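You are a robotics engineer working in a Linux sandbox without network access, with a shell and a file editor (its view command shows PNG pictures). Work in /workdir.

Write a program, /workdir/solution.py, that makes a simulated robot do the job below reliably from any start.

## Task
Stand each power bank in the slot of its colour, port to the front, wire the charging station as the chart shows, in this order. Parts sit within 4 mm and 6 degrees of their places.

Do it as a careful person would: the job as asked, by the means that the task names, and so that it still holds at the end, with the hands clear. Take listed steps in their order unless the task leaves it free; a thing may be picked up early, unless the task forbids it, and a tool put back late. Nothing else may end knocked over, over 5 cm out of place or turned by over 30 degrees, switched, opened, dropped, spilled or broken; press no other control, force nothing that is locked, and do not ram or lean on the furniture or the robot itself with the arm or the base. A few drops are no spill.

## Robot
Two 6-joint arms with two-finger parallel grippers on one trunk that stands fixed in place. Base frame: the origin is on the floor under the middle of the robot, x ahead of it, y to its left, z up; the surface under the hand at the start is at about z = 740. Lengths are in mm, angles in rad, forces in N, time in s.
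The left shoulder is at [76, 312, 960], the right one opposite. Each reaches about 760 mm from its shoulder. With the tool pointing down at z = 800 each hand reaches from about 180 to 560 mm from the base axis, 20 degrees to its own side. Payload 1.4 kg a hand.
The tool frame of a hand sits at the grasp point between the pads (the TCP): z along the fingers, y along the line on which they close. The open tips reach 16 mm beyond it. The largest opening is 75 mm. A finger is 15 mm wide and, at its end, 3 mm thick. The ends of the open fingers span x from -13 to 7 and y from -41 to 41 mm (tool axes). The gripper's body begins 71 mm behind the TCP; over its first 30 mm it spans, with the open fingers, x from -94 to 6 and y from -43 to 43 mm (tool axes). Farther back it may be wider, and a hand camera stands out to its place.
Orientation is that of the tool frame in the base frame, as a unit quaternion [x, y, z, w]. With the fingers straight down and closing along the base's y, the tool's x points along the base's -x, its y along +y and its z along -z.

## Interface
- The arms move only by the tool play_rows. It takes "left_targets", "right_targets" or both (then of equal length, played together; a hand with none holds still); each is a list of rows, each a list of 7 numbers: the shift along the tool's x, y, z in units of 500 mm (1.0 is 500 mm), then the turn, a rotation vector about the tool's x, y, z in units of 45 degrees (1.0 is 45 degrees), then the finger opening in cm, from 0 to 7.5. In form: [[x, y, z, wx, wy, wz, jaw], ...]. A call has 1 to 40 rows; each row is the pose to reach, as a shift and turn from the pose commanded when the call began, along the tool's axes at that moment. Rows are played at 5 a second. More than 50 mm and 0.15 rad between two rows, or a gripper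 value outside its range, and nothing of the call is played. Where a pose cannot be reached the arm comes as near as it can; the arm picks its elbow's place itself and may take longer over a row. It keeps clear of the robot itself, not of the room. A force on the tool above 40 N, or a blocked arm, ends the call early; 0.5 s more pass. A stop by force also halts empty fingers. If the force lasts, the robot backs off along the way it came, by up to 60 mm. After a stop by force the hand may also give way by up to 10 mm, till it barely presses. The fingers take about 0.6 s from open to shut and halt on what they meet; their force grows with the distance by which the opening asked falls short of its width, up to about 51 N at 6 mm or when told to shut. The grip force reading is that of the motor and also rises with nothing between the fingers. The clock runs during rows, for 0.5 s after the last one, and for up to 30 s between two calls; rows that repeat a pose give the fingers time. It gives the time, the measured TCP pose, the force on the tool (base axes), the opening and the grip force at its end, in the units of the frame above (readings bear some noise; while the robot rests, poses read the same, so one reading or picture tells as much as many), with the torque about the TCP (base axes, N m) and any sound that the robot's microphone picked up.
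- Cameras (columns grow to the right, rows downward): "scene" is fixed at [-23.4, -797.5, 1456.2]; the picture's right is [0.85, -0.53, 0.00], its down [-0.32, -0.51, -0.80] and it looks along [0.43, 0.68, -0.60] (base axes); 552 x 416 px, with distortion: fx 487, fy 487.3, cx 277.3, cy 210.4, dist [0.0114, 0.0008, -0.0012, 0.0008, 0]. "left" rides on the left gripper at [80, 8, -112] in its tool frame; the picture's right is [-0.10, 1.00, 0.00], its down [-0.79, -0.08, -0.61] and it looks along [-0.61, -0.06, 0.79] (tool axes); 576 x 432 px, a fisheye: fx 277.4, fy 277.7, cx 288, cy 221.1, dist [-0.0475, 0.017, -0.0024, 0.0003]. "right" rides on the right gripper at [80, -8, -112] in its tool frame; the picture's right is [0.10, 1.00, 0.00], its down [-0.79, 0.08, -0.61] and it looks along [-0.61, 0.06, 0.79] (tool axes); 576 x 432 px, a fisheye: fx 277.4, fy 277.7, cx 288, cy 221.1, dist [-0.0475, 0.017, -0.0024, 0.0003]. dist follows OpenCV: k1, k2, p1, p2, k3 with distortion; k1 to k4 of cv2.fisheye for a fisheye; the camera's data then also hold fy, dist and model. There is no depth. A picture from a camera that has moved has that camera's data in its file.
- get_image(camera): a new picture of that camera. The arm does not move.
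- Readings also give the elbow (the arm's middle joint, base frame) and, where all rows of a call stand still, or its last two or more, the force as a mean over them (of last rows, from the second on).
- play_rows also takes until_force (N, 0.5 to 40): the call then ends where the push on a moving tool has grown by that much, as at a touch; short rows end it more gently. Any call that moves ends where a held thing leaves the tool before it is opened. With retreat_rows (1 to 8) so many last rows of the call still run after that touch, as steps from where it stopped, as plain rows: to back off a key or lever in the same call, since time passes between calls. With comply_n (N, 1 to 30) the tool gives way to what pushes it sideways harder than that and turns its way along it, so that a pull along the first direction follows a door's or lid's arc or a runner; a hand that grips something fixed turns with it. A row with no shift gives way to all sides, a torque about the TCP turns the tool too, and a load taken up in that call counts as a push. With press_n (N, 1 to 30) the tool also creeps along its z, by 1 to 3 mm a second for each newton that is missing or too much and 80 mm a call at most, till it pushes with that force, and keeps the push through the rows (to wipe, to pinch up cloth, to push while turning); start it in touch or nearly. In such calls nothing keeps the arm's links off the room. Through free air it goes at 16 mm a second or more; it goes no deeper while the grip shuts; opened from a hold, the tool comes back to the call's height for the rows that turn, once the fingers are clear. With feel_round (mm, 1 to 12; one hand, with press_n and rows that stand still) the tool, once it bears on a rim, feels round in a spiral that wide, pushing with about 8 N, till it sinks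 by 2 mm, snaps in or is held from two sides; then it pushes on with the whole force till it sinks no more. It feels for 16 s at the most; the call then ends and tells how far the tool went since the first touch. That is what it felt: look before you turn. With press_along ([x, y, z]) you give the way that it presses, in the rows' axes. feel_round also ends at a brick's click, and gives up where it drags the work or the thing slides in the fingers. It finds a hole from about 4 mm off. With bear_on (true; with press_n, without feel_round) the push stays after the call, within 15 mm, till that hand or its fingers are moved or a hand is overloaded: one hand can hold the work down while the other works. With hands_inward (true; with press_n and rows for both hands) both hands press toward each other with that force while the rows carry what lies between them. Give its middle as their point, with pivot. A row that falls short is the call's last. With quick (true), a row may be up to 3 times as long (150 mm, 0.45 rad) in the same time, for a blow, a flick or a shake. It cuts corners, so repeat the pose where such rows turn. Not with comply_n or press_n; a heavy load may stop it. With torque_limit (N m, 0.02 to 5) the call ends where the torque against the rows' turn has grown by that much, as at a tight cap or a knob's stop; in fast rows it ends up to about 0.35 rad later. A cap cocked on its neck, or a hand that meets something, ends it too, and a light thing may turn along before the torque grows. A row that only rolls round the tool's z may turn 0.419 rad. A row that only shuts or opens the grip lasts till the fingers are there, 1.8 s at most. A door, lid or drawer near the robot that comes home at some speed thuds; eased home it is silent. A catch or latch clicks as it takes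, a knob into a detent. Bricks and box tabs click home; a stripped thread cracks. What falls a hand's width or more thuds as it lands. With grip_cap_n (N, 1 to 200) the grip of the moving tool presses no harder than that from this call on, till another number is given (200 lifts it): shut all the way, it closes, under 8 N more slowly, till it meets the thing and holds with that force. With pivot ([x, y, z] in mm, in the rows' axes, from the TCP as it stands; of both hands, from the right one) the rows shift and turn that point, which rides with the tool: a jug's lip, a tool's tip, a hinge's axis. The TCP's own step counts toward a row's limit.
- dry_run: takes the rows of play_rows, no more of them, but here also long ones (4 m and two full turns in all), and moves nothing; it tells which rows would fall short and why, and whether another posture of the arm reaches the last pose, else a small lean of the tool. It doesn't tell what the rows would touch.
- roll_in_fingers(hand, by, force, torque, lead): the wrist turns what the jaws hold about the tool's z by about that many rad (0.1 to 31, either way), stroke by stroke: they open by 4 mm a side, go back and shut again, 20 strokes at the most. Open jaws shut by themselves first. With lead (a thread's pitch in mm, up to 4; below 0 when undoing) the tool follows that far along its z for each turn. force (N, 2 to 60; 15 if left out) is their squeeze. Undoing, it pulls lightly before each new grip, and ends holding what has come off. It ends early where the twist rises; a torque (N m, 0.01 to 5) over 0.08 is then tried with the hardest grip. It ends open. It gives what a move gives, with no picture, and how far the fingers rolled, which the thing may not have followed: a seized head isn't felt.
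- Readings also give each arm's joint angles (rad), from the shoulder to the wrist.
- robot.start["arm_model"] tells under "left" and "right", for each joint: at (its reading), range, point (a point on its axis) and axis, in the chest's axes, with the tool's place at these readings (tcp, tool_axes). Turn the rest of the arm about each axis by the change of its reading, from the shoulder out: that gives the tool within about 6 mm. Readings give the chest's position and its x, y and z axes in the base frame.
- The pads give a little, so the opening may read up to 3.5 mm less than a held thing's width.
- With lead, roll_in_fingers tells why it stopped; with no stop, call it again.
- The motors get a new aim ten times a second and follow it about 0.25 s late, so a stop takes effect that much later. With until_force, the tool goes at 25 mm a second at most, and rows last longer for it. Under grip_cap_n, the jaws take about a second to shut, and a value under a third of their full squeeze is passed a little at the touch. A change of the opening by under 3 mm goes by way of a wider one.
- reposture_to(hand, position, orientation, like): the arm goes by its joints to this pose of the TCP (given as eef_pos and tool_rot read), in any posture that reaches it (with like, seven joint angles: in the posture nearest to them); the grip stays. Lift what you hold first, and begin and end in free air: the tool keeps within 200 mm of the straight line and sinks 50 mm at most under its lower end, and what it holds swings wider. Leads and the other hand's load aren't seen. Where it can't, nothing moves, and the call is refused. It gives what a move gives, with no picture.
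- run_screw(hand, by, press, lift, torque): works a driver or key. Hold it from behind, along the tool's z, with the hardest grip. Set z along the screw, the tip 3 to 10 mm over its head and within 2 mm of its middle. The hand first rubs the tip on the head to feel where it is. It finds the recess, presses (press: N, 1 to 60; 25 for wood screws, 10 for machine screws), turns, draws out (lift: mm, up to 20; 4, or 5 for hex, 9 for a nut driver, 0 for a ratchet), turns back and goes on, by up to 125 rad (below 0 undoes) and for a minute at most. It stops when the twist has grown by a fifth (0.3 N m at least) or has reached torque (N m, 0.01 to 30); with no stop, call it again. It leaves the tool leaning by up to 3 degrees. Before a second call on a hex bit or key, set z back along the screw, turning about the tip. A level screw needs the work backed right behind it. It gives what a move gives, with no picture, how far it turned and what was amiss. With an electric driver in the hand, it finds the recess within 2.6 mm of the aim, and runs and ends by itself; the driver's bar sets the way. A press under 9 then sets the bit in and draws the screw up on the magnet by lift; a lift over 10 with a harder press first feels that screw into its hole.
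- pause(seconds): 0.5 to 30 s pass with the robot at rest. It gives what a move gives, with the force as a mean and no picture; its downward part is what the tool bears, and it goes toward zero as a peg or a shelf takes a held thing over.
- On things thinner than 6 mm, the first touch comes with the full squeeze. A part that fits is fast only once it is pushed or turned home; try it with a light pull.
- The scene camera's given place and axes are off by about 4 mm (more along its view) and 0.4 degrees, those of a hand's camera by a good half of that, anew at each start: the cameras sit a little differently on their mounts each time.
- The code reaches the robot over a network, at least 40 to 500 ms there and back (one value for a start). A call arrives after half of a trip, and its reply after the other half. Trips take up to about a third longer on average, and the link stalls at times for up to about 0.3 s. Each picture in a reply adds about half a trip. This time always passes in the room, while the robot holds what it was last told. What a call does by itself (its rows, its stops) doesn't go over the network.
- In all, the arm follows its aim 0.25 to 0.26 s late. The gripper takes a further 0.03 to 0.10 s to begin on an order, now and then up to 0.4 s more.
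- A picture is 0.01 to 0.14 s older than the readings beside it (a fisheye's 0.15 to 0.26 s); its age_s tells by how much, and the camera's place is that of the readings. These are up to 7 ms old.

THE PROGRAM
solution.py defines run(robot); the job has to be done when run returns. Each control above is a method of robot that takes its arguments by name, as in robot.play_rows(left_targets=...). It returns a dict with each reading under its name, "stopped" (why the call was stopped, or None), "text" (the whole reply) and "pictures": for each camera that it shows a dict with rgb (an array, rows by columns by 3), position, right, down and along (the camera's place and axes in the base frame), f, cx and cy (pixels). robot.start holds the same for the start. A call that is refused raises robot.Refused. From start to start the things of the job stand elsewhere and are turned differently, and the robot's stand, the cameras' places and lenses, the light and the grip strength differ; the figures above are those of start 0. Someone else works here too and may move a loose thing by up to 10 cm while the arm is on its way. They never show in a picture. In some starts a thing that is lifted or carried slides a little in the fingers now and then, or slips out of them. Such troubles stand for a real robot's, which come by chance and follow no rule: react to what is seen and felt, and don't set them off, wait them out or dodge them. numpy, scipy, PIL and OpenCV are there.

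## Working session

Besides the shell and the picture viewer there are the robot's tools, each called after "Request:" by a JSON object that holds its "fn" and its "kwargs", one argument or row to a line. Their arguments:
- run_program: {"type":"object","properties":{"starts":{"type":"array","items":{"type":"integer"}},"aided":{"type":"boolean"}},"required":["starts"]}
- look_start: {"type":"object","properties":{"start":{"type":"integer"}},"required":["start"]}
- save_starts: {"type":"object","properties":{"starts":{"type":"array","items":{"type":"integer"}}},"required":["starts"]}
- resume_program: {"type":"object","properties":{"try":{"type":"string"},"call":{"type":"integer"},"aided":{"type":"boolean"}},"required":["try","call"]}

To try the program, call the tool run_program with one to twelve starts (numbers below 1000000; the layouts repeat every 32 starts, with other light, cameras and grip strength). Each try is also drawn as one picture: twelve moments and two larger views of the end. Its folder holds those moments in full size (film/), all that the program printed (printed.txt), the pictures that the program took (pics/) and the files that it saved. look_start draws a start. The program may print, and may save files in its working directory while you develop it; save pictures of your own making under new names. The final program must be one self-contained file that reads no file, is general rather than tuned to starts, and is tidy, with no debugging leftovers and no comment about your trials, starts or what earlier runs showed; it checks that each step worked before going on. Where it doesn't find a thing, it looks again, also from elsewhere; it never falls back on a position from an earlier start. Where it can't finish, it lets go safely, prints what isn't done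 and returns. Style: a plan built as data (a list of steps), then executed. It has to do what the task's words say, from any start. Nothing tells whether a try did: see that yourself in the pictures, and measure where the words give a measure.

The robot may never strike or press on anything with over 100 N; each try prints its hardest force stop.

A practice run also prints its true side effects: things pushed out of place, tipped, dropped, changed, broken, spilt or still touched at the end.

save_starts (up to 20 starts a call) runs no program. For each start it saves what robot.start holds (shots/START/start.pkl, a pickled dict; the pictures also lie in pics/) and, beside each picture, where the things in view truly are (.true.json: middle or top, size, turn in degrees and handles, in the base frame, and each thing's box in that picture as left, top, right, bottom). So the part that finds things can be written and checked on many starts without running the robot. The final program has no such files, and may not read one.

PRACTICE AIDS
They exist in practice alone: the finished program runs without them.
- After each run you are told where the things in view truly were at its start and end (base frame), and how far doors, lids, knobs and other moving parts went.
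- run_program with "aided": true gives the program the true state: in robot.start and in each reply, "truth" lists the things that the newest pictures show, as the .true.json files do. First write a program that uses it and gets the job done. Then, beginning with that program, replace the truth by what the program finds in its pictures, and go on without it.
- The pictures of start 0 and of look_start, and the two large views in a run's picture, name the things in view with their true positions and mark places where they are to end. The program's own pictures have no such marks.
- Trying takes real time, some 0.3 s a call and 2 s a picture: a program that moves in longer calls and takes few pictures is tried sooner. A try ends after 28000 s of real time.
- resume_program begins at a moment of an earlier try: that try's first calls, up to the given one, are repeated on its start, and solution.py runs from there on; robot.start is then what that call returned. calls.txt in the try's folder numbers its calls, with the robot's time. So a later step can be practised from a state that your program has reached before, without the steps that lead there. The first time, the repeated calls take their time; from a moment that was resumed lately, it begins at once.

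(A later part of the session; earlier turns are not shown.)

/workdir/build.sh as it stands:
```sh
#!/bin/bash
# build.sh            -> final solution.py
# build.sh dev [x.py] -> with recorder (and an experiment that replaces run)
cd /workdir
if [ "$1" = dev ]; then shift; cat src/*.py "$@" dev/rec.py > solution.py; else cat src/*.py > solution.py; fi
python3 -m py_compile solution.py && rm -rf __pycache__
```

```bash
cd /workdir && cat src/80_job.py src/85_hands.py
```

```text
# ---------------------------------------------------------------- looking and moving about

PARKED = {"left": np.array([25, -12, 95, 72, 0, 0]) * DEG, "right": np.array([-25, -12, 95, 72, 0, 0]) * DEG}
FIRST_VIEWS = [(30, 40, -15, 25, 350), (20, 150, -60, 25, 330), (20, 260, 0, 10, 320)]   # x, y, yaw, lean, range
SEARCH_SPOTS = np.r_[grid([-120], [-480, -300, -120, 60, 240, 420]), grid([50, 230], [-480, 420]),
                     [(230, 250), (150, -330), (150, 0)]]
LEVELS = [70, 100, 140, 190, 260, 330]      # heights at which the fingertips may travel
CELL = 4.0


class Workplace:
    """The two arms, the station, and what is known of the loose things."""

    def __init__(self, robot):
        self.link, self.bearings = Link(robot), Bearings()
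        self.arms = {hand: Arm(self.link, hand, self.bearings) for hand in SHOULDERS}
        self.banks = {ink: Thing("bank", ink) for ink in SLOTS}
        self.leads = {ink: [Thing("large", ink), Thing("small", ink)] for ink in LEAST_INK}
        self.leads["dark"] = [Thing("round", "dark"), Thing("round", "dark")]
        self.cells = np.stack(np.meshgrid(*[np.arange(*span, CELL) for span in TABLE_TOP.T], [0], indexing="ij"),
                              -1)[:, :, 0]
        self.bare = np.zeros(self.cells.shape[:2], bool)        # where the table was last seen empty
        self.last_places = {}                                   # about where things are whose pose is lost
        self.station_known = self.surveyed = False
        self.chart = pose((200, 0, 0))                          # in the station's frame
        self.active = None

    @property
    def station(self):
        return self.bearings.station

    def things(self):
        return list(self.banks.values()) + [plug for lead in self.leads.values() for plug in lead]

    def partner(self, plug):
        return next(other for other in self.leads[plug.ink] if other is not plug)

    def slot(self, bank):
        return self.station @ pose(IN_SLOT + (0, SLOTS[bank.ink], 0))

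    def place_of(self, thing):
        return self.last_places.get(thing) if thing.pose is None else thing.pose[:3, 3]

    def lose(self, thing, place):
        """Notes that a thing now lies somewhere near this place."""
        thing.pose, thing.silhouettes, self.last_places[thing] = None, [], np.r_[place[:2], TABLE]

    def port_y(self, port):
        if port in HUB_PORTS:
            return HUB_PORTS[port][1]
        return OTHER_PORTS[port] if port in OTHER_PORTS else SLOTS[port.split()[0]]

    def mouth(self, port):
        """A frame in the mouth of a port, with x pointing into it."""
        if port.endswith("bank"):
            return self.banks[port.split()[0]].pose @ pose(BANK_PORT)
        return self.station @ pose((0, self.port_y(port), PORT_HEIGHT))

    def home(self, thing):
        return self.slot(thing) if thing.is_bank else self.mouth(thing.port) @ pose((-thing.size[0] / 2, 0, 0))

    def local(self, point):
        return apply(inv(self.station), point)

    def standing(self, *ignored):
        """The things that stand in the way: banks, and plugs that are in their ports."""
        held = [arm.held for arm in self.arms.values()]
        return [thing for thing in self.things() if thing.pose is not None and (thing.is_bank or thing.placed)
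                and thing not in ignored and thing not in held]

    def obstacles(self, *ignored):
        """What stands on the table, as (pose, boxes in that frame)."""
        chart = self.station @ self.chart
        return [(self.station, STATION.boxes), (chart @ CHART_LEAN, CHART_BOARD), (chart, CHART_FOOT)] \
            + [(thing.pose, thing.shape.boxes[:3]) for thing in self.standing(*ignored)]

    def room(self, *ignored):
        known = self.obstacles(*ignored) + [(self.station, np.r_[RACK, WALL])] if self.station_known else []
        return Room([(np.eye(4), ROBOT_BODY)] + known)

    def is_bare(self, points):
        cells = np.round((self.local(points)[:, :2] - TABLE_TOP[0]) / CELL).astype(int)
        return ((cells >= 0) & (cells < self.bare.shape)).all() and self.bare[cells[:, 0], cells[:, 1]].all()

    # ---- moving

    def balls(self, arm, opening=None):
        opening = max(arm.jaw, arm.opening) if opening is None else opening
        if arm.held is None:
            return hand_balls(opening)
        return np.r_[hand_balls(arm.opening), thing_balls(arm.held, arm.hold)]

    def use(self, arm):
        """Gets the other arm out of the way."""
        if self.active not in (None, arm):
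            self.move(self.active, PARKED[self.active.hand], rest=0)
        self.active = arm

    def move(self, arm, q, jaw=None, rest=3, height=0):
        """Takes the arm through free air to these joint angles, by the lowest clear way above `height`."""
        room, balls, start = self.room(), self.balls(arm, max(arm.jaw, jaw or 0)), arm.joints

        def gap(posture):
            T = arm.tool_at(posture)
            return min(room.clearance(T, balls), over_table(T, balls))

        def tip(posture):
            return apply(arm.tool_at(posture), FINGERTIP)

        def wanted(posture):
            return min(25, *[least + 0.35 * np.hypot(*(tip(posture) - place)[:2]) for place, least in ends])

        def climb(posture, level):
            rise = TABLE + level - tip(posture)[2]
            return [posture] + [raised(arm, posture, part) for part in np.arange(rise, 5, -90)[::-1]]

        ends = [(tip(end), gap(end) - 3) for end in (start, q)]
        tethered = arm.held is not None and not arm.held.is_bank and self.partner(arm.held).placed
        ways = []
        for level in [height] + [level for level in LEVELS[:3 if tethered else None] if level > height]:
            path = swing(climb(start, level) + climb(q, level)[::-1])
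            gaps = np.array([gap(posture) for posture in path])
            shortfall = max(0, ([wanted(posture) for posture in path] - gaps).max())
            if gaps.min() > min(6, ends[0][1], ends[1][1]) - 4:
                ways.append((shortfall ** 2 / 10 + level / 30, path))
            if ways and shortfall < 3:
                break
        if not ways:
            raise Trouble(f"no clear way for the {arm.hand} arm")
        arm.follow(min(ways, key=lambda way: way[0])[1], rest, jaw)
        if rest and apart(arm.tool, arm.tool_at(q)) > 30:
            arm.play([arm.joints])
            raise Trouble(f"the {arm.hand} arm was held up")

    def park(self):
        for arm in self.arms.values():
            try:
                self.move(arm, PARKED[arm.hand])
            except Trouble:
                arm.take_aim(PARKED[arm.hand])

    def go(self, arm, T, **options):
        q = arm.reach(T)
        self.use(arm)
        self.move(arm, q, **options)

    # ---- looking

    def look(self, arm):
        """Takes a picture, and takes fresh bearings from the station if it shows."""
        picture = Picture(self.link.call("get_image", camera=arm.hand)["pictures"][arm.hand])
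        if arm.mount is None:
            self.find_fingers(arm, picture)
        for part in hand_parts(arm.opening):
            picture.cover(apply(inv(arm.mount), part), 1)
        view = View(picture, arm.camera)
        if not self.station_known:
            station = spot_station(view)
            self.bearings.state[[0, 1, 3]] = *station[:2, 3], heading(station)
        if self.sight_station(arm, view):
            view.station = self.station
        view.camera = arm.camera
        points = apply(self.station, self.cells)
        pixels = view.pixels(points)
        seen = picture.shows(pixels) & (np.linalg.norm(points - view.camera[:3, 3], axis=-1) < 450)
        self.bare[seen] = picture.nearest(ndimage.binary_erosion(view.masks["bare"]), pixels[seen])
        return view

    def find_fingers(self, arm, picture):
        """Finds how the camera really sits on the hand."""
        given, shape = inv(picture.camera) @ arm.read_pose, finger_shape(arm.opening)
        fit = fit_shape(picture, shape, best_swing(picture, shape, given, 12), spread(2.5, 0.3),
                        (6, 4, 3, 2, 2), given)
        if fit.share < 0.7:
            raise Trouble(f"the {arm.hand} fingers don't show well")
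        arm.mount = inv(fit.pose)

    def sight_station(self, arm, view):
        """Fits the station and the banks in its slots to a view, and corrects the bearings by it."""
        banks = [bank for bank in self.banks.values() if bank.placed]
        shape = station_shape(*[(bank.ink, round(self.local(bank.pose[:3, 3])[1], 1)) for bank in banks])
        hidden = np.zeros(view.picture.clear.shape, bool)
        for thing in self.standing(*banks):
            hidden |= view.outline_of(thing.pose, thing.shape.boxes, 2)
        if arm.held is not None:
            hidden |= view.outline_of(arm.tool @ arm.hold, arm.held.shape.boxes, 2)
        picture, before = view.picture.without(hidden), self.station
        expected, doubt = inv(arm.camera) @ before, self.bearings.doubt(arm)
        unsure = np.sqrt(np.trace(doubt[:3, :3])) > 9
        for rough in (True,) if unsure else (False, True):
            seen = best_swing(picture, shape, expected, 35 if unsure else 15, (-4, -2, 0, 2, 4)) \
                if rough else expected
            fit = fit_shape(picture, shape, seen, 9 * doubt + spread(2, 0.5),
                            (10, 8, 6, 4, 3, 2, 2) if unsure else (6, 4, 2, 2), expected)
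            if fit.share > 0.55 and fit.found > (90 if unsure else 40):
                self.bearings.correct(arm, fit)
                self.station_known = True
                for thing in self.things():
                    if thing.pose is not None:
                        thing.pose = self.station @ inv(before) @ thing.pose
                return True
        return False

    def survey(self):
        """Shows both cameras the station from several sides, and notes the things that they see."""
        views = []
        for arm in self.arms.values():
            arm.take_aim(PARKED[arm.hand])
        for hand, side in (("right", -1), ("left", 1)):
            for x, y, yaw, lean, distance in FIRST_VIEWS:
                station = self.station if self.station_known else pose((480, 0, TABLE))
                try:
                    self.go(self.arms[hand], viewpoint(apply(station, (x, side * y, 0)), side * yaw * DEG,
                                                       lean * DEG, distance), jaw=WIDE_OPEN)
                    views.append(self.look(self.arms[hand]))
                except Trouble:
                    continue
        views = [view for view in views if view.station is not None]
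        if len(views) < 3 or any(arm.mount is None for arm in self.arms.values()):
            raise Trouble("the station wasn't found")
        for view in views:
            view.camera, view.station = self.station @ inv(view.station) @ view.camera, self.station
        self.chart = inv(self.station) @ spot_chart(views, self.station)
        for view in views:
            for things in [[bank] for bank in self.banks.values()] + list(self.leads.values()):
                self.spot(view, things, farthest=480)
        self.surveyed = True

    def look_from(self, poses, point, ignored=()):
        """Takes a picture from the first of these (arm, tool pose) that has a free view of the point."""
        room, balls, blocking = self.room(), hand_balls(WIDE_OPEN), self.room(*ignored)
        for arm, T in poses:
            ray = np.c_[np.linspace(point, apply(T, EYE), 16)[1:], np.zeros(15)]
            if arm.joints_for(T, 2 * DEG) is not None and over_table(T, balls) > 30 \
                    and room.clearance(T, balls) > 20 and blocking.clearance(np.eye(4), ray) > 3:
                with contextlib.suppress(Trouble):
                    self.go(arm, T, jaw=WIDE_OPEN)
                    return self.look(arm)
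        return None

    def look_at(self, point, distance=230, turn=0, ignored=(), steep=False):
        """Brings the nearer camera to where it sees this point well, and takes a picture."""
        ways = sorted(grid([0, 60, 120], [-5, 10, 25, 40][not steep:], [0, -30, 30, -60, 60]),
                      key=lambda way: way[0] / 3 + way[1] + abs(way[2] - turn))
        return self.look_from(
            ((arm, viewpoint(point, bearing(arm, point) / 2 + yaw * DEG, lean * DEG, distance + farther))
             for arm in self.nearest_arms(point) for farther, lean, yaw in ways), point, ignored)

    def look_for_port(self, bank):
        """Looks at one end of a bank, to tell which of them has the port."""
        ways = sorted(grid([0, 1], [0, -20, 20, -40, 40], [30, 40, 20], [210, 270]),
                      key=lambda way: abs(way[1]) + abs(way[2] - 30) + way[3] / 4)
        middle = bank.pose[:3, 3]
        for skipped in range(2):
            poses = [(arm, viewpoint(apply(bank.pose, BANK_PORT * (1 - 2 * back)),
                                     heading(bank.pose) + (180 * back + yaw) * DEG, lean * DEG, distance))
                     for back, yaw, lean, distance in ways[24 * skipped:] for arm in self.nearest_arms(middle)]
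            view = self.look_from(poses, middle, [bank])
            if view is None or not self.spot(view, [bank]) or bank.port_seen:
                return

    def nearest_arms(self, point):
        return sorted(self.arms.values(), key=lambda arm: np.linalg.norm(point - SHOULDERS[arm.hand])
                      - 90 * (arm is self.active))

    def hidden(self, view, wanted):
        """The part of a picture that the station, the chart or other things fill."""
        hidden = view.outline_of(self.station, GAPS if wanted[0].ink == "dark" else [], 2)
        if not wanted[0].is_bank:
            hidden |= view.off_table(self.station)
        for T, boxes in self.obstacles(*wanted):
            hidden |= view.outline_of(T, boxes, 8 if boxes is CHART_BOARD else 2)
        return hidden

    def fit_bank(self, view, bank, hidden):
        """The best fit of a bank: on the table, in its slot, or else, by the latest views, lying anyhow."""
        fits = [spot_bank(view, bank, hidden)]
        if bank.pose is not None and apart(bank.pose, self.slot(bank)) < 25:
            fits.append(spot_slotted(view, bank, [bank.pose, self.slot(bank) @ pose((0, 0, 4), ry(5 * DEG))]))
        fits = sorted(filter(None, fits), key=lambda fit: -fit.share)
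        if bank.tries and not (fits and fits[0].share > 0.88):
            alike = view.outline_of(self.station, STATION.boxes[STATION.box_inks == INKS.index(bank.ink)], 2) \
                | view.outline_of(self.station @ self.chart @ CHART_LEAN, CHART_BOARD, 8)
            silhouette = Silhouette(view, bank.ink, hidden, alike)
            if len(silhouette.rays) > 30:
                bank.silhouettes = bank.silhouettes[-2:] + [silhouette]
                fits.insert(0, spot_tumbled(bank.silhouettes, bank.shape, fits))
        return next(filter(None, fits), None)

    def spot(self, view, things, farthest=np.inf):
< truncated lines 291-505 >
...ngs, 270, turn + 30)
        return min(seen, key=drawback)

    def take(self, thing):
        """Picks up a thing that has just been seen. Returns the arm, or None if that failed."""
        for again in range(4):
            _, arm, grip = self.choose_grip(thing)
            if arm is None:
                return None
            before = upright(thing)[0]
            self.go(arm, hover(before @ grip.tool), jaw=grip.opening)
            if not self.see_again(self.look(arm), thing):
                return None
            frame = upright(thing)[0]
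            change = offset(before, frame) / (1 + again / 2)
            if np.linalg.norm(change[:3]) < 10 and np.linalg.norm(change[3:]) < 12 * DEG \
                    and arm.joints_for(frame @ grip.tool) is not None:
                return arm if self.close_on(arm, thing, grip) else None
        return None

    def see_again(self, view, thing):
        """Finds a thing anew from close by, as this hand's camera has it."""
        into, fits = adjoint(inv(thing.pose) @ upright(thing)[0]), []
        expected = inv(view.camera) @ thing.pose
        for height in (1, 4)[view.station is None:]:
            doubt = into @ spread((4, 4, height), (height if thing.is_bank else 3, height + 1, 5)) @ into.T
            for seen in (expected, best_swing(view.picture, thing.shape, expected, 25)):
                fits.append(fit_shape(view.picture, thing.shape, seen, doubt,
                                      (10, 7, 4, 2, 2)[not thing.is_bank:], expected))
        fit = max(fits, key=lambda one: min(one.share, 0.88))
        if fit.share > 0.62 and fit.found > 15:
            thing.pose = self.facing(view, thing, levelled(thing, view.camera @ fit.pose))
            return True
        return thing in self.spot(view, [thing])

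    def close_on(self, arm, thing, grip):
        """Goes down round a thing, shuts the fingers, and lifts it a little. Tells if that worked."""
        frame, thing.silhouettes = upright(thing)[0], []
        tool = goal = frame @ grip.tool
        way = unit(tool[:3, 3] - hover(tool)[:3, 3])
        allowed = 8 if thing.is_bank else 5.5, grip.spare - 1, 6
        for _ in range(3):
            arm.stroke(goal, way, 30, 0 if thing.is_bank else 2.5)
            miss = apply(arm.tool, FINGERTIP) - apply(tool, FINGERTIP)
            if (np.abs(miss @ frame[:3, :3]) < allowed).all():
                arm.grip(0, 1)
                hold = squared(inv(arm.tool) @ thing.pose)
                if thing.kind in ("large", "small"):
                    hold = min(hold, hold @ pose(axes=FLAT[0]), key=lambda one: abs(excess(thing, one, arm.opening)))
                most = 2.5 if thing.is_bank else np.hypot(*thing.size[1:]) - thing.size[1] + 0.3   # across its corners
                if -1.7 < excess(thing, hold, arm.opening) < most:
                    arm.held, arm.hold, thing.placed = thing, hold, False
                    arm.slide(lifted(arm.tool, 12) if thing.is_bank else hover(tool), 8, free=False, rest=0)
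                    return True
                arm.grip(grip.opening, 1)
                break
            corrected = shifted(goal, -0.5 * np.clip(miss, -4, 4) * [1, 1, 0])
            goal = goal if arm.joints_for(corrected) is None else corrected
        arm.slide(hover(tool), free=False)
        return False

    def see_held(self, arm, view):
        """Measures how the thing lies in the fingers."""
        thing, picture = arm.held, view.picture
        if arm.opening < thing.size.min() - 4:
            raise Trouble(f"the {thing} slipped out")
        if not thing.is_bank:
            picture = copy.copy(picture)
            picture.clear = np.ones_like(picture.clear)
        shape = thing.shape if thing.is_bank else plug_ends(thing.kind, thing.ink, True)
        across = np.abs(arm.hold[1, :3]).round()
        for slack in (1, 3, 6):
            doubt = spread(np.where(across, 0.25, slack * np.array([3, 1, 1])), np.where(across, 4 * slack, 0.3))
            fit = fit_shape(picture, shape, inv(arm.mount) @ arm.hold, doubt, (5 * slack, 3 * slack, 4, 3, 2, 2))
            if fit.share > (0.55 if thing.is_bank else 0.7) and fit.found > 10:
                arm.hold = arm.mount @ fit.pose
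                return True
        return False

    def rake(self, thing):
        """Hooks the shut fingers behind a thing that can't be gripped, and draws it into the open."""
        arm, axes, hook, step = self.way_to_rake(thing)
        self.go(arm, hover(behind(thing, axes, hook, step)), jaw=0)
        view = self.look(arm)
        if not thing.is_bank:
            self.see_again(view, thing)
        tool = behind(thing, axes, hook, step)
        self.lose(thing, thing.pose[:3, 3] + (0.9 if thing.is_bank else 0.6) * step)
        arm.stroke(tool, unit(tool[:3, 3] - hover(tool)[:3, 3]), 30, 0 if thing.is_bank else 2)
        arm.rub(shifted(tool, step), 0 if thing.is_bank else 2)
        arm.slide(hover(shifted(tool, step - 10 * unit(step))), free=False, rest=0)

    def rake_steps(self, thing):
        """The steps by which a thing may be raked, the best first."""
        room = self.room(thing)
        wanted = (OPEN_LINE - self.local(thing.pose[:3, 3])[0]) * self.station[:3, 0]
        most = 170 if thing.is_bank else 70 if self.partner(thing).placed else 140
        length = np.clip(np.linalg.norm(wanted), 60, most)

        def drawback(way):
            if thing.is_bank:
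                gaps = [room.clearance(shifted(thing.pose, gone * way), thing_balls(thing))
                        for gone in np.linspace(10, length, 10)]
                return -np.minimum(gaps, 0).mean() / 4 - way @ unit(wanted)
            nose = apply(thing.pose, (15, 0, 0)) + 0.9 * length * way
            crowding = max(0, 45 - room.clearance(pose(nose), np.zeros((1, 4)))) / 60
            return crowding - way @ unit(wanted) + 0.3 * abs(way @ thing.pose[:3, 0])

        turns = heading(self.station) + np.arange(0, 360, 20) * DEG if thing.is_bank else \
            heading(thing.pose) + grid([-90, 90], [0, -20, 20, -40, 40]).sum(1) * DEG
        ways = sorted([rz(turn)[:, 0] for turn in turns], key=drawback)
        return [part * length * way for way in ways[:5] for part in (1, 0.6)]

    def way_to_rake(self, thing):
        """The arm, the tool's axes, the place to hook and the step for raking a thing."""
        place, balls, before, after = thing.pose[:3, 3], hand_balls(0), self.room(), self.room(thing)
        hooks = BANK_HOOKS if thing.is_bank else np.roll(HOOKS, -((len(thing.tries) - 1) % 3))
        stances = sorted(grid([20, 35, 45, 0, -20], [0, -25, 25, -50, 50], [0, -45, 45, -80, 80]),
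                         key=lambda stance: abs(stance[0] - 20) + abs(stance[1]) + abs(stance[2]))
        for step, hook in itertools.product(self.rake_steps(thing), hooks):
            for arm, (lean, yaw, spin) in itertools.product(self.nearest_arms(place), stances):
                axes = tool_axes(bearing(arm, place) + yaw * DEG, lean * DEG) @ rz(spin * DEG)
                tool = behind(thing, axes, hook, step)
                poses = [shifted(tool, gone * step) for gone in np.linspace(0, 1, 8)]
                poses += [hover(poses[0]), hover(poses[-1])]
                if unit(step) @ axes[:, 2] < 0.1 and all(arm.joints_for(T, 3 * DEG) is not None for T in poses) \
                        and min(before.clearance(T, balls) for T in (tool, hover(tool))) > 3 \
                        and all(after.clearance(T, balls) > 5 for T in poses):
                    return arm, axes, hook, step
        raise Trouble(f"no way to get at the {thing}")

    # ---- carrying

    def carry(self, arm, tool):
        """Takes the held plug to a pose, and its lead's loose end to the side of that end's port.

        The end is drawn along if it lies on that side already; else the lead is lifted and laid down.
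        """
        plug, other, goal = arm.held, self.partner(arm.held), (tool @ arm.hold)[:3, 3]
        if not other.placed:
            side = 1 if self.port_y(other.port) - self.port_y(plug.port) > SLACK_SPAN else -1
            end = self.trailing(arm, goal)
            if end is None or plug.ink in self.tangled or side * (self.local(end)[1] - self.port_y(plug.port)) < 60 \
                    or side * (self.place_of(other) - plug.pose[:3, 3]) @ rz(heading(plug.pose))[:, 1] < 0:
                end = self.lay(arm, tool, side)
            self.lose(other, end)
        self.go(arm, tool)

    def is_crowded(self, x, y):
        """Tells if a place before the station is under the bow of a wired lead."""
        bows = [[self.port_y(plug.port) for plug in lead] for lead in self.leads.values()
                if all(plug.placed for plug in lead)]
        return np.any([np.hypot((y - (a + b) / 2) / (abs(a - b) / 2 + 30), x / 175) < 1 for a, b in bows], 0)

    def trailing(self, arm, goal):
        """Where the loose end comes to lie if the held plug is drawn to `goal`; None if that won't do."""
        end, room = self.place_of(self.partner(arm.held)), self.room()
        if end is None:
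            return None
        for point in np.linspace((arm.tool @ arm.hold)[:3, 3], goal, 12)[1:] * [1, 1, 0] + end[2] * UP:
            span = np.linalg.norm(end - point)
            end = point + (end - point) * min(1, LEAD_SPAN / span)
            cable = np.linspace(point, end, 12)[:1 if span < LEAD_SPAN else 11]
            if room.clearance(np.eye(4), np.c_[cable, np.full(len(cable), 5)]) < 0:
                return None
        return None if self.is_crowded(*self.local(end)[:2]) else end

    def lay(self, arm, tool, side):
        """Lifts a lead till it hangs, and lays it out from one side to this pose. Returns where its end lands."""
        plug, room, balls = arm.held, self.room(), self.balls(arm)
        goal = self.local((tool @ arm.hold)[:3, 3])
        landing = apply(self.station, (-130, goal[1] + side * LAYING[-1][0], 0))
        along = -side * self.station[:3, 1]
        turn = wrap(np.arctan2(along[1], along[0]) - heading(tool @ arm.hold))
        postures = []
        for distance, height in [(0, HANGING)] + LAYING:
            for part in (1, 0.85, 0.7, 0.55, 0.4, 0):
                axes = rz(part * turn) @ tool[:3, :3]
                q = leant(arm, pose(landing + distance * along + height * UP - axes @ arm.hold[:3, 3], axes))
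                if q is not None and room.clearance(arm.tool_at(q), balls) > 12 \
                        and over_table(arm.tool_at(q), balls) > 15:
                    postures.append(q)
                    break
        if len(postures) < 3:
            raise Trouble(f"no room to lay out the lead of the {plug}")
        self.move(arm, postures[0], height=HANGING + 30, rest=5)
        arm.follow(swing(postures, 25), rest=0)
        self.tangled.discard(plug.ink)
        return landing

    # ---- setting down

    def rate_places(self, arm):
        """A first cost for each resting place: by the way there and home, and by how the cable would lie."""
        thing, (x, y, turn) = arm.held, RESTING_PLACES.T

        def distance(point):
            return np.hypot(*(RESTING_PLACES[:, :2] - self.local(point)[:2]).T)

        left = self.turn_home(thing, thing.pose) - wrap(turn + heading(self.station) - heading(thing.pose))
        anchored = not thing.is_bank and self.partner(thing).placed
        costs = distance(self.home(thing)[:3, 3] - 110 * self.station[:3, 0]) / 4 \
            + distance(apply(arm.tool, arm.hold[:3, 3])) / 8 + np.abs(left if anchored else wrap(left)) / DEG / 2
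        if thing.is_bank:
            return costs
        kink = np.maximum(0, np.abs(wrap(turn - self.trend(thing, x, y))) / DEG - 35)
        return costs + 2 * kink + 150 * self.is_crowded(x, y) + sum(60 * (distance(one) < 45) for one in thing.tries)

    def resting_place(self, arm):
        """The tool's pose for setting the held thing down where it can be gripped better."""
        thing, room, balls = arm.held, self.room(), self.balls(arm)
        anchor = None if thing.is_bank or not self.partner(thing).placed else self.partner(thing).pose
        stance = best_stance(thing, arm.hold)
        extent, hold = np.abs(stance) @ thing.size, arm.hold @ pose(axes=stance.T)
        tilted = 0.1 < abs(stance[2, 2]) < 0.9
        half = np.maximum(extent, thing.size) / 2 + (10, 14, 0)
        footprint = grid(np.arange(-half[0], half[0] + 1, 4), np.arange(-half[1], half[1] + 1, 4), [0])
        costs, needed, best = self.rate_places(arm), self.turn_home(thing, thing.pose), (np.inf, None)
        for i in np.argsort(costs):
            if costs[i] > best[0]:
                break
            T = self.station @ pose((*RESTING_PLACES[i, :2], extent[2] / 2 + 8 * tilted), rz(RESTING_PLACES[i, 2]))
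            if anchor is not None and apart(T @ pose((-30, 0, 0)), anchor @ pose((-30, 0, 0))) > 0.9 * LEAD_SPAN:
                continue
            tool = T @ inv(hold)
            if T[0, 3] < NEAREST or arm.joints_for(tool, 2 * DEG) is None:
                continue
            cost = costs[i] + (0 if self.is_bare(apply(T, footprint)) else 600 if thing.is_bank else 150)
            turned = tool_yaw(tool) - tool_yaw(arm.tool)
            if cost > best[0] or (anchor is not None and abs(self.turn_home(thing, T) + turned - needed) > np.pi):
                continue
            tool = lifted(tool, max(0.0, -over_table(tool, balls)))
            if arm.joints_for(hover(tool)) is None or room.clearance(tool, balls) < 12:
                continue
            if not thing.is_bank and anchor is None and self.trailing(arm, T[:3, 3]) is None:
                cost += 200
            if cost < best[0] and self.choose_grip(thing, T if tilted else T @ pose(axes=stance), 1.1)[1] is None:
                cost += 200 if thing.is_bank else 60
            best = min(best, (cost, tool), key=lambda pair: pair[0])
        if best[1] is None:
            raise Trouble(f"no room to set the {thing} down")
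        return best[1]

    def set_down(self, arm):
        thing, tool, hold = arm.held, self.resting_place(arm), arm.hold
        if thing.is_bank:
            self.go(arm, lifted(tool, 12))
            self.see_held(arm, self.look(arm))
            if arm.joints_for(tool @ hold @ inv(arm.hold)) is not None:
                tool = tool @ hold @ inv(arm.hold)
        else:
            if not self.partner(thing).placed:
                end = self.trailing(arm, (tool @ hold)[:3, 3])
                self.lose(self.partner(thing), tool[:3, 3] if end is None else end)
            self.go(arm, lifted(tool, 25))
        arm.slide(lifted(tool, -2), 4, free=False)
        self.release(arm, hover(tool))

    def release(self, arm, away):
        """Lets go where the hand is, and withdraws."""
        thing = arm.held
        thing.pose = arm.tool @ arm.hold
        arm.play([arm.joints], 1)
        arm.held = None
        arm.grip(arm.opening + 13, 1)
        arm.slide(away, 7, free=False, rest=0)
```

```bash
cd /workdir && ./build.sh dev && cat dev/rec.py | head -150
```

```text
# ======== DEV recorder
import pickle as _pk, time as _tm, traceback as _tb, os as _os
np.set_printoptions(precision=2,suppress=True,linewidth=200)
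_S={'n':0,'t':0,'log':None,'truth':None}
def log(*a):
    if _S['log']: print(f"{_S['n']:4d} {_S['t']:5.0f}",*a,file=_S['log'],flush=True)
class _Rec:
    def __init__(s,robot):
        s._r=robot; s.start=robot.start; s.Refused=robot.Refused; s.n=0; s.f=open('rec.pkl','wb'); s._w(('start',{},robot.start))
    def _w(s,x):
        n,k,r=x
        if isinstance(r,dict) and r.get('pictures'):
            r=dict(r); r['pictures']={c:{**p,'rgb':cv2.imencode('.png',np.asarray(p['rgb']))[1]} for c,p in r['pictures'].items()}
        _pk.dump((n,k,r),s.f); s.f.flush()
    def __getattr__(s,name):
        def call(**k):
            s.n+=1; _S['n']=s.n
            try: r=getattr(s._r,name)(**k)
            except s.Refused as e:
                s._w((name,k,'refused: '+str(e))); log('REFUSED',name,e); raise
            s._w((name,k,r)); _note(name,r)
            return r
        return call
def _note(name,r):
    _S['t']=r.get('time',_S['t'])
    if name=='get_image': _S['truth']=r.get('truth')
    if r.get('stopped'): log('STOPPED',r['stopped'])
    if r.get('heard'): log('HEARD',r['heard'])
    if name!='dry_run':
        for l in r.get('text','').split('\n'):
            if 'short' in l: log('SHORT',l[:250])
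def show(T): return 'None' if T is None else f'{T[:3,3].round(1)} h{heading(T)/DEG:.1f} p{-np.arcsin(np.clip(T[2,0],-1,1))/DEG:.1f} r{np.arctan2(T[2,1],T[2,2])/DEG:.1f}'
def showtool(T): return f'{apply(T,FINGERTIP).round(1)} yaw{np.arctan2(-T[0,1],T[1,1])/DEG:.0f} lean{np.arctan2(-T[2,0],-T[2,2])*-1/DEG:.0f} roll{np.arcsin(T[2,1])/DEG:.0f}'
def tru(t):
    T=[x for x in _S['truth'] or [] if ('bank' if t.is_bank else 'plug') in x['name']]
    if not T or t.pose is None: return ''
    x=min(T,key=lambda x:np.linalg.norm(x['centre']-t.pose[:3,3]))
    if np.linalg.norm(x['centre']-t.pose[:3,3])>45: return '| no truth'
    return f"| true {x['name'][:5]} {x['centre']} h{(x['yaw']+270)%360-180:.0f} tilt{x['tilt']} z{x['foot_top_z']}"
def _wrap(cls,name,before=None,after=None):
    f=getattr(cls,name,None)
    if f is None: return
    def g(s,*a,**k):
        try:
            if before: before(s,*a,**k)
        except Exception as e: log('LOGERR',name,repr(e))
        try: r=f(s,*a,**k)
        except Trouble as e:
            if not getattr(e,'said',0): log('TROUBLE in',name,':',e); e.said=1
            raise
        try:
            if after: after(s,r,*a,**k)
        except Exception as e: log('LOGERR',name,repr(e))
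        return r
    setattr(cls,name,g)
_D=np.array([1,1,1,1/DEG,1/DEG,1/DEG])
def _fit(s,r,*a,**k): _S['fit']=r
def _lf(): return f"fit {_S['fit'].share:.2f}/{_S['fit'].found:.0f}"
_fs=fit_shape
def fit_shape(*a,**k):
    r=_fs(*a,**k); _S['fit']=r; return r
_wrap(Worker,'__init__',after=lambda s,r,*a:_S.update(w=s))
_wrap(Arm,'stroke',after=lambda s,r,*a:s.held and not s.held.is_bank and _S.update(raw=_S['w'].tip_place(s).round(1)))
def _look(s,v,arm):
    _pk.dump((_S['n'],dict(camera=v.camera,tool=arm.tool,W=s.station,opening=arm.opening,hold=arm.hold if arm.held else None,held=arm.held and (arm.held.kind,arm.held.ink,arm.held.port),hand=arm.hand,clear=np.packbits(v.picture.clear),st=v.station is not None)),_S['views']); _S['views'].flush()
_wrap(Worker,'look',after=_look)
def L(s,T): return show(inv(s.station)@T) if T is not None else 'None'
_wrap(Worker,'survey',after=lambda s,r:[log('station',show(s.station),'chart',show(s.chart))]+[log('  ',t,L(s,t.pose),round(t.range) if t.pose is not None else '',t.port_seen or '') for t in s.things()])
_wrap(Worker,'sight_station',after=lambda s,r,arm,v:_S.update(st=r))
_wrap(Worker,'stand',lambda s,b:log('=== stand',b)); _wrap(Worker,'connect',lambda s,p:log('=== connect',p[0],p[0].port))
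_wrap(Worker,'look_from',after=lambda s,r,poses,p,*a,**k:log('look',s.local(p).round()[:2],s.active.hand if r else 'NO VIEW','st',_S.get('st')))
_wrap(Worker,'look_for_port',after=lambda s,r,b:log('look_for_port',b.port_seen,L(s,b.pose),tru(b)))
_wrap(Worker,'find',after=lambda s,r,*a,**k:[log('found',t,L(s,t.pose),round(t.range),'turn',round(s.turn_home(t,t.pose)/DEG),tru(t)) for t in r])
_wrap(Worker,'see_again',after=lambda s,r,v,t:log('see_again',r,L(s,t.pose),_lf(),'st',_S.get('st'),tru(t)))
_wrap(Worker,'close_on',lambda s,arm,t,g:log('close_on',arm.hand,t,showtool(upright(t)[0]@g.tool),'open',round(g.opening),'cost',round(g.cost,1)),lambda s,r,arm,t,*a:log('NO GRIP') if not r else log('holding',arm.opening,'hold',show(inv(pose(FINGERTIP,tool_axes(0,0)))@arm.hold)))
_wrap(Arm,'stroke',after=lambda s,r,goal,way,*a:log('  stroke miss',(apply(s.tool,FINGERTIP)-apply(goal,FINGERTIP)).round(1),'F',s.reading('contact_force')))
_wrap(Arm,'rub',after=lambda s,r,goal,*a:log('  rub miss',(apply(s.tool,FINGERTIP)-apply(goal,FINGERTIP)).round(1),'F',s.reading('contact_force')))
_wrap(Arm,'grip',after=lambda s,r,jaw,*a:jaw==0 and log('  shut',s.opening))
_wrap(Worker,'see_held',lambda s,arm,v:_S.update(hold=arm.hold),lambda s,r,arm,v:log('see_held',r,_lf(),'change',(offset(_S['hold'],arm.hold)*_D).round(1),'open',arm.opening,'st',_S.get('st')))
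_wrap(Worker,'resting_place',after=lambda s,r,arm:log('rest',arm.held,L(s,r@arm.hold),showtool(r)))
_wrap(Worker,'way_to_rake',after=lambda s,r,p:log('rake',p,r[0].hand,showtool(pose(axes=r[1])),'hook',r[2],'step',r[3].round()))
_wrap(Worker,'lay',lambda s,arm,tool,side:log('lay',side))
_wrap(Worker,'lose',lambda s,t,p:log('lose',t,s.local(p).round()[:2]))
_wrap(Worker,'release',lambda s,arm,*a:log('release',arm.held,L(s,arm.tool@arm.hold)))
_wrap(Worker,'see_port',after=lambda s,r,v,b:log('see_port',b,r,np.array(spot_port(v,b.ink,s.slot(b)) or ()),'st',_S.get('st'),tru(b)))
_wrap(Worker,'see_gap',after=lambda s,r,v,p:log('see_gap',p.port,r and round(r,1),'st',_S.get('st')))
_wrap(Worker,'drive_home',lambda s,arm:log('  TOUCH',arm.held.kind,arm.held.port,_S.get('raw'),s.tip_place(arm)[2].round(1)),lambda s,r,arm:log('  AFTER',r,s.tip_place(arm)))
for _n in('take','fetch','push_in','move','rake','set_down'): _wrap(Worker,_n)
_wrap(Worker,'press_home',lambda s,p:log('press_home',p))
_wrap(Worker,'recover',lambda s:log('recover'))
_run=run
def run(robot):
    t=_tm.process_time(); _S['log']=open('log.txt','w'); _S['views']=open('views.pkl','wb')
    try: _run(_Rec(robot))
    except Exception: print(_tb.format_exc()[-700:]); log(_tb.format_exc())
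    log('cpu',round(_tm.process_time()-t))
def restore(robot,cls=None):
    d=_pk.load(open('/workdir/v/snap.pkl','rb')); robot.start={**d['last'],**robot.start}; w=Worker(robot); T=w.things()
    w.bearings.state,w.bearings.covariance=d['b']; w.station_known=w.surveyed=True; w.active=w.arms.get(d['active']); w.bare=d['bare']; w.chart=d['chart']; w.tangled=d['tangled']; w.last_places={T[i]:p for i,p in d['last_places'].items()}
    for t,x in zip(T,d['things']): t.__dict__.update(x)
    for h,x in d['arms'].items(): w.arms[h].__dict__.update(x); w.arms[h].held=None if x['held'] is None else T[x['held']]
    return w
def sound(r): return [l for l in r['text'].split('\n') if not l.startswith(('left_','right_','chest','time','left joints','right joints'))]
```

Request:
{"fn": "run_program", "kwargs": {
  "starts": [55,37,51,4,7,19],
  "aided": true
}}

```text
start 55: the program ran to its end; ended at 758 s after 330 calls; force stops 0; side effects: none; picture: runs/023_start55/film.png
truly, at the start (base frame, mm): power bank middle [517.0, 297.0, 768.0], turned -78.0 degrees; power bank middle [491.0, 418.0, 768.0], turned 102.0 degrees; power bank middle [538.0, 210.0, 768.0], turned -98.0 degrees; red lead middle [303.0, 258.0, 742.0]; large plug middle [332.0, 163.0, 744.0], turned -152.0 degrees; small plug middle [367.0, 183.0, 744.0], turned -152.0 degrees; green lead middle [397.0, -547.0, 743.0]; large plug middle [462.0, -470.0, 745.0], turned -29.0 degrees; small plug middle [423.0, -452.0, 744.0], turned -27.0 degrees; blue lead middle [676.0, 350.0, 742.0]; large plug middle [635.0, 259.0, 744.0], turned 167.0 degrees; small plug middle [674.0, 251.0, 744.0], turned 167.0 degrees; yellow lead middle [470.0, -480.0, 742.0]; large plug middle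 [466.0, -381.0, 744.0], turned 14.0 degrees; small plug middle [428.0, -392.0, 744.0], turned 13.0 degrees; black lead middle [726.0, -454.0, 742.0]
truly, at the end (base frame, mm): power bank middle [560.0, 158.0, 774.0], turned -89.0 degrees; power bank middle [560.0, 109.0, 774.0], turned -90.0 degrees; power bank middle [561.0, 61.0, 774.0], turned -90.0 degrees; red lead middle [411.0, 70.0, 757.0]; large plug middle [497.0, -14.0, 772.0], turned -90.0 degrees; small plug middle [496.0, 157.0, 774.0], turned -89.0 degrees; green lead middle [409.0, 29.0, 757.0]; large plug middle [497.0, -52.0, 772.0], turned -90.0 degrees; small plug middle [495.0, 109.0, 774.0], turned -90.0 degrees; blue lead middle [408.0, -18.0, 755.0]; large plug middle [496.0, -90.0, 772.0], turned -90.0 degrees; small plug middle [496.0, 61.0, 773.0], turned -90.0 degrees; yellow lead middle [465.0, -201.0, 752.0]; large plug middle [497.0, -128.0, 772.0], turned -90.0 degrees; small plug middle [496.0, -255.0, 771.0], turned -90.0 degrees; black lead middle [427.0, -261.0, 752.0]
Trouble: the blue large plug doesn't find its port.

start 37: the program ran to its end; ended at 767 s after 333 calls; force stops 1, the hardest at 40 N; side effects: none; picture: runs/023_start37/film.png
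truly, at the start (base frame, mm): power bank middle [488.0, 346.0, 768.0], turned -97.0 degrees; power bank middle [514.0, 437.0, 768.0], turned 150.0 degrees; power bank middle [374.0, 173.0, 768.0], turned -87.0 degrees; red lead middle [404.0, 352.0, 742.0]; large plug middle [395.0, 253.0, 744.0], turned -173.0 degrees; small plug middle [435.0, 259.0, 744.0], turned -173.0 degrees; green lead middle [318.0, -471.0, 742.0]; large plug middle [375.0, -389.0, 744.0], turned -24.0 degrees; small plug middle [338.0, -375.0, 744.0], turned -24.0 degrees; blue lead middle [600.0, 343.0, 742.0]; large plug middle [523.0, 280.0, 744.0], turned 141.0 degrees; small plug middle [554.0, 255.0, 744.0], turned 141.0 degrees; yellow lead middle [402.0, -411.0, 742.0]; large plug middle [449.0, -323.0, 744.0], turned -16.0 degrees; small plug middle [410.0, -313.0, 744.0], turned -17.0 degrees; black lead middle [678.0, -464.0, 742.0]
truly, at the end (base frame, mm): power bank middle [511.0, 208.0, 774.0], turned -89.0 degrees; power bank middle [510.0, 160.0, 774.0], turned -90.0 degrees; power bank middle [511.0, 112.0, 774.0], turned -89.0 degrees; red lead middle [361.0, 121.0, 756.0]; large plug middle [447.0, 36.0, 772.0], turned -90.0 degrees; small plug middle [447.0, 207.0, 774.0], turned -89.0 degrees; green lead middle [360.0, 81.0, 757.0]; large plug middle [447.0, -2.0, 772.0], turned -90.0 degrees; small plug middle [446.0, 160.0, 774.0], turned -90.0 degrees; blue lead middle [359.0, 31.0, 755.0]; large plug middle [447.0, -40.0, 772.0], turned -90.0 degrees; small plug middle [447.0, 111.0, 774.0], turned -89.0 degrees; yellow lead middle [368.0, -142.0, 756.0]; large plug middle [447.0, -78.0, 772.0], turned -90.0 degrees; small plug middle [446.0, -205.0,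 772.0], turned -90.0 degrees; black lead middle [378.0, -216.0, 755.0]
Trouble: stopped in row 7 (left hand): the held thing left the tool; the commanded pose is now the measured one.
Trouble: stopped in row 1 (right hand): the force on the tool passed its limit at 40 N (the readings are from after the stop); the commanded pose is now the measured one.

start 51: the program ran to its end; ended at 2094 s after 893 calls; force stops 0; side effects: none; picture: runs/023_start51/film.png
truly, at the start (base frame, mm): power bank middle [539.0, 337.0, 768.0], turned -84.0 degrees; power bank middle [569.0, 462.0, 768.0], turned 15.0 degrees; power bank middle [550.0, 279.0, 768.0], turned -87.0 degrees; red lead middle [357.0, 352.0, 742.0]; large plug middle [375.0, 254.0, 744.0], turned -158.0 degrees; small plug middle [411.0, 270.0, 744.0], turned -158.0 degrees; green lead middle [441.0, -474.0, 743.0]; large plug middle [392.0, -388.0, 745.0], turned 43.0 degrees; small plug middle [361.0, -416.0, 744.0], turned 38.0 degrees; blue lead middle [654.0, 339.0, 742.0]; large plug middle [662.0, 240.0, 744.0], turned -163.0 degrees; small plug middle [700.0, 253.0, 744.0], turned -163.0 degrees; yellow lead middle [450.0, -408.0, 742.0]; large plug middle [494.0, -320.0, 744.0], turned -13.0 degrees; small plug middle [455.0, -309.0, 744.0], turned -15.0 degrees; black lead middle [698.0, -496.0, 742.0]
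truly, at the end (base frame, mm): power bank middle [559.0, 208.0, 774.0], turned -89.0 degrees; power bank middle [559.0, 161.0, 774.0], turned -90.0 degrees; power bank middle [559.0, 112.0, 774.0], turned -90.0 degrees; red lead middle [443.0, -78.0, 756.0]; large plug middle [496.0, 34.0, 772.0], turned -83.0 degrees; small plug middle [480.0, -86.0, 750.0], turned -56.0 degrees; green lead middle [426.0, -95.0, 754.0]; large plug middle [497.0, -2.0, 772.0], turned 91.0 degrees; small plug middle [458.0, -183.0, 748.0], turned 58.0 degrees; blue lead middle [654.0, 339.0, 742.0]; large plug middle [662.0, 240.0, 744.0], turned -163.0 degrees; small plug middle [700.0, 253.0, 744.0], turned -163.0 degrees; yellow lead middle [449.0, -407.0, 742.0]; large plug middle [493.0, -319.0, 744.0], turned -16.0 degrees; small plug middle [455.0, -309.0, 744.0], turned -15.0 degrees; black lead middle [698.0, -496.0, 742.0]
Trouble: the green small plug has slid in the fingers.
Trouble: no good grip on the green small plug.
Trouble: stopped in row 2 (right hand): the arm was blocked; the commanded pose is now the measured one.
Trouble: no good grip on the green small plug.
Trouble: no good grip on the green small plug.
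Trouble: no good grip on the green small plug.
Trouble: no good grip on the green small plug.
Trouble: no good grip on the green small plug.
Not done: the green small plug is not in its place.
Not done: the blue large plug is not in its place.
Not done: the blue small plug is not in its place.
Not done: the yellow large plug is not in its place.
Not done: the yellow small plug is not in its place.
Not done: the black round plug is not in its place.
Not done: the black round plug is not in its place.
Not done: the plugs weren't all seen to be fully home.

start 4: the program ran to its end; ended at 746 s after 313 calls; force stops 0; side effects: none; picture: runs/023_start4/film.png
truly, at the start (base frame, mm): power bank middle [533.0, 354.0, 768.0], turned -89.0 degrees; power bank middle [588.0, 465.0, 768.0], turned -95.0 degrees; power bank middle [420.0, 195.0, 768.0], turned -103.0 degrees; red lead middle [425.0, 354.0, 742.0]; large plug middle [359.0, 280.0, 744.0], turned 150.0 degrees; small plug middle [394.0, 261.0, 744.0], turned 150.0 degrees; green lead middle [421.0, -416.0, 743.0]; large plug middle [391.0, -321.0, 745.0], turned 29.0 degrees; small plug middle [354.0, -344.0, 744.0], turned 33.0 degrees; blue lead middle [697.0, 298.0, 742.0]; small plug middle [688.0, 200.0, 744.0], turned 163.0 degrees; yellow lead middle [433.0, -356.0, 742.0]; large plug middle [458.0, -261.0, 744.0], turned 3.0 degrees; small plug middle [416.0, -259.0, 744.0], turned -4.0 degrees; black lead middle [660.0, -444.0, 742.0]; round plug middle [721.0, -365.0, 745.0], turned -26.0 degrees
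truly, at the end (base frame, mm): power bank middle [561.0, 208.0, 774.0], turned -89.0 degrees; power bank middle [561.0, 160.0, 774.0], turned -89.0 degrees; power bank middle [560.0, 111.0, 774.0], turned -90.0 degrees; red lead middle [411.0, 120.0, 756.0]; large plug middle [497.0, 36.0, 772.0], turned -90.0 degrees; small plug middle [497.0, 207.0, 774.0], turned -89.0 degrees; green lead middle [413.0, 79.0, 754.0]; large plug middle [497.0, -2.0, 772.0], turned -90.0 degrees; small plug middle [497.0, 159.0, 774.0], turned 91.0 degrees; blue lead middle [408.0, 32.0, 755.0]; large plug middle [497.0, -40.0, 772.0], turned -90.0 degrees; small plug middle [496.0, 111.0, 774.0], turned -90.0 degrees; yellow lead middle [465.0, -154.0, 752.0]; large plug middle [497.0, -78.0, 772.0], turned -90.0 degrees; small plug middle [496.0, -205.0, 772.0], turned -90.0 degrees; black lead middle [415.0, -204.0, 753.0]

start 7: the program ran to its end; ended at 777 s after 297 calls; force stops 0; side effects: none; picture: runs/023_start7/film.png
truly, at the start (base frame, mm): power bank middle [560.0, 295.0, 768.0], turned -88.0 degrees; power bank middle [539.0, 386.0, 768.0], turned 12.0 degrees; power bank middle [554.0, 209.0, 768.0], turned -105.0 degrees; red lead middle [481.0, 220.0, 742.0]; large plug middle [442.0, 130.0, 744.0], turned 165.0 degrees; small plug middle [481.0, 121.0, 744.0], turned 165.0 degrees; green lead middle [398.0, -420.0, 742.0]; large plug middle [453.0, -338.0, 744.0], turned -23.0 degrees; small plug middle [416.0, -324.0, 744.0], turned -23.0 degrees; blue lead middle [724.0, 307.0, 742.0]; large plug middle [716.0, 207.0, 744.0], turned -173.0 degrees; yellow lead middle [568.0, -575.0, 742.0]; large plug middle [556.0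, -476.0, 744.0], turned 19.0 degrees; small plug middle [519.0, -490.0, 744.0], turned 18.0 degrees; black lead middle [579.0, -491.0, 742.0]; round plug middle [572.0, -415.0, 745.0], turned -17.0 degrees
truly, at the end (base frame, mm): power bank middle [560.0, 158.0, 774.0], turned -90.0 degrees; power bank middle [561.0, 110.0, 774.0], turned -90.0 degrees; power bank middle [561.0, 62.0, 774.0], turned -90.0 degrees; red lead middle [411.0, 68.0, 757.0]; large plug middle [497.0, -14.0, 772.0], turned -90.0 degrees; small plug middle [496.0, 157.0, 774.0], turned -89.0 degrees; green lead middle [410.0, 31.0, 757.0]; large plug middle [497.0, -52.0, 772.0], turned -90.0 degrees; small plug middle [497.0, 110.0, 774.0], turned -90.0 degrees; blue lead middle [409.0, -17.0, 756.0]; large plug middle [497.0, -90.0, 772.0], turned -90.0 degrees; small plug middle [496.0, 62.0, 774.0], turned -90.0 degrees; yellow lead middle [465.0, -200.0, 752.0]; large plug middle [497.0, -128.0, 772.0], turned -90.0 degrees; small plug middle [496.0, -255.0, 772.0], turned -90.0 degrees; black lead middle [423.0, -269.0, 752.0]

start 19: the program ran to its end; ended at 1196 s after 439 calls; force stops 0; side effects: none; picture: runs/023_start19/film.png
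truly, at the start (base frame, mm): power bank middle [539.0, 337.0, 768.0], turned -84.0 degrees; power bank middle [569.0, 462.0, 768.0], turned 15.0 degrees; power bank middle [550.0, 279.0, 768.0], turned -87.0 degrees; red lead middle [357.0, 352.0, 742.0]; large plug middle [375.0, 254.0, 744.0], turned -158.0 degrees; small plug middle [411.0, 270.0, 744.0], turned -158.0 degrees; green lead middle [441.0, -474.0, 743.0]; large plug middle [392.0, -388.0, 745.0], turned 43.0 degrees; small plug middle [361.0, -416.0, 744.0], turned 38.0 degrees; blue lead middle [654.0, 339.0, 742.0]; large plug middle [662.0, 240.0, 744.0], turned -163.0 degrees; small plug middle [700.0, 253.0, 744.0], turned -163.0 degrees; yellow lead middle [450.0, -408.0, 742.0]; large plug middle [494.0, -320.0, 744.0], turned -13.0 degrees; small plug middle [455.0, -309.0, 744.0], turned -15.0 degrees; black lead middle [698.0, -496.0, 742.0]
truly, at the end (base frame, mm): power bank middle [561.0, 208.0, 774.0], turned -89.0 degrees; power bank middle [561.0, 160.0, 774.0], turned -89.0 degrees; power bank middle [560.0, 112.0, 774.0], turned -90.0 degrees; red lead middle [411.0, 120.0, 756.0]; large plug middle [497.0, 36.0, 772.0], turned -90.0 degrees; small plug middle [496.0, 207.0, 773.0], turned -89.0 degrees; green lead middle [469.0, 70.0, 778.0]; large plug middle [497.0, -2.0, 772.0], turned 90.0 degrees; small plug middle [497.0, 159.0, 774.0], turned -89.0 degrees; blue lead middle [408.0, 32.0, 755.0]; large plug middle [497.0, -40.0, 772.0], turned -90.0 degrees; small plug middle [496.0, 111.0, 774.0], turned -90.0 degrees; yellow lead middle [418.0, -142.0, 755.0]; large plug middle [497.0, -78.0, 772.0], turned -90.0 degrees; small plug middle [496.0, -205.0, 772.0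], turned -90.0 degrees; black lead middle [430.0, -218.0, 754.0]
Trouble: stopped in row 10 (right hand): the arm was blocked; the commanded pose is now the measured one.
The green small plug is let go where it is: stopped in row 7 (right hand): the arm was blocked; the commanded pose is now the measured one.
Trouble: the black round plug has slid in the fingers.
```

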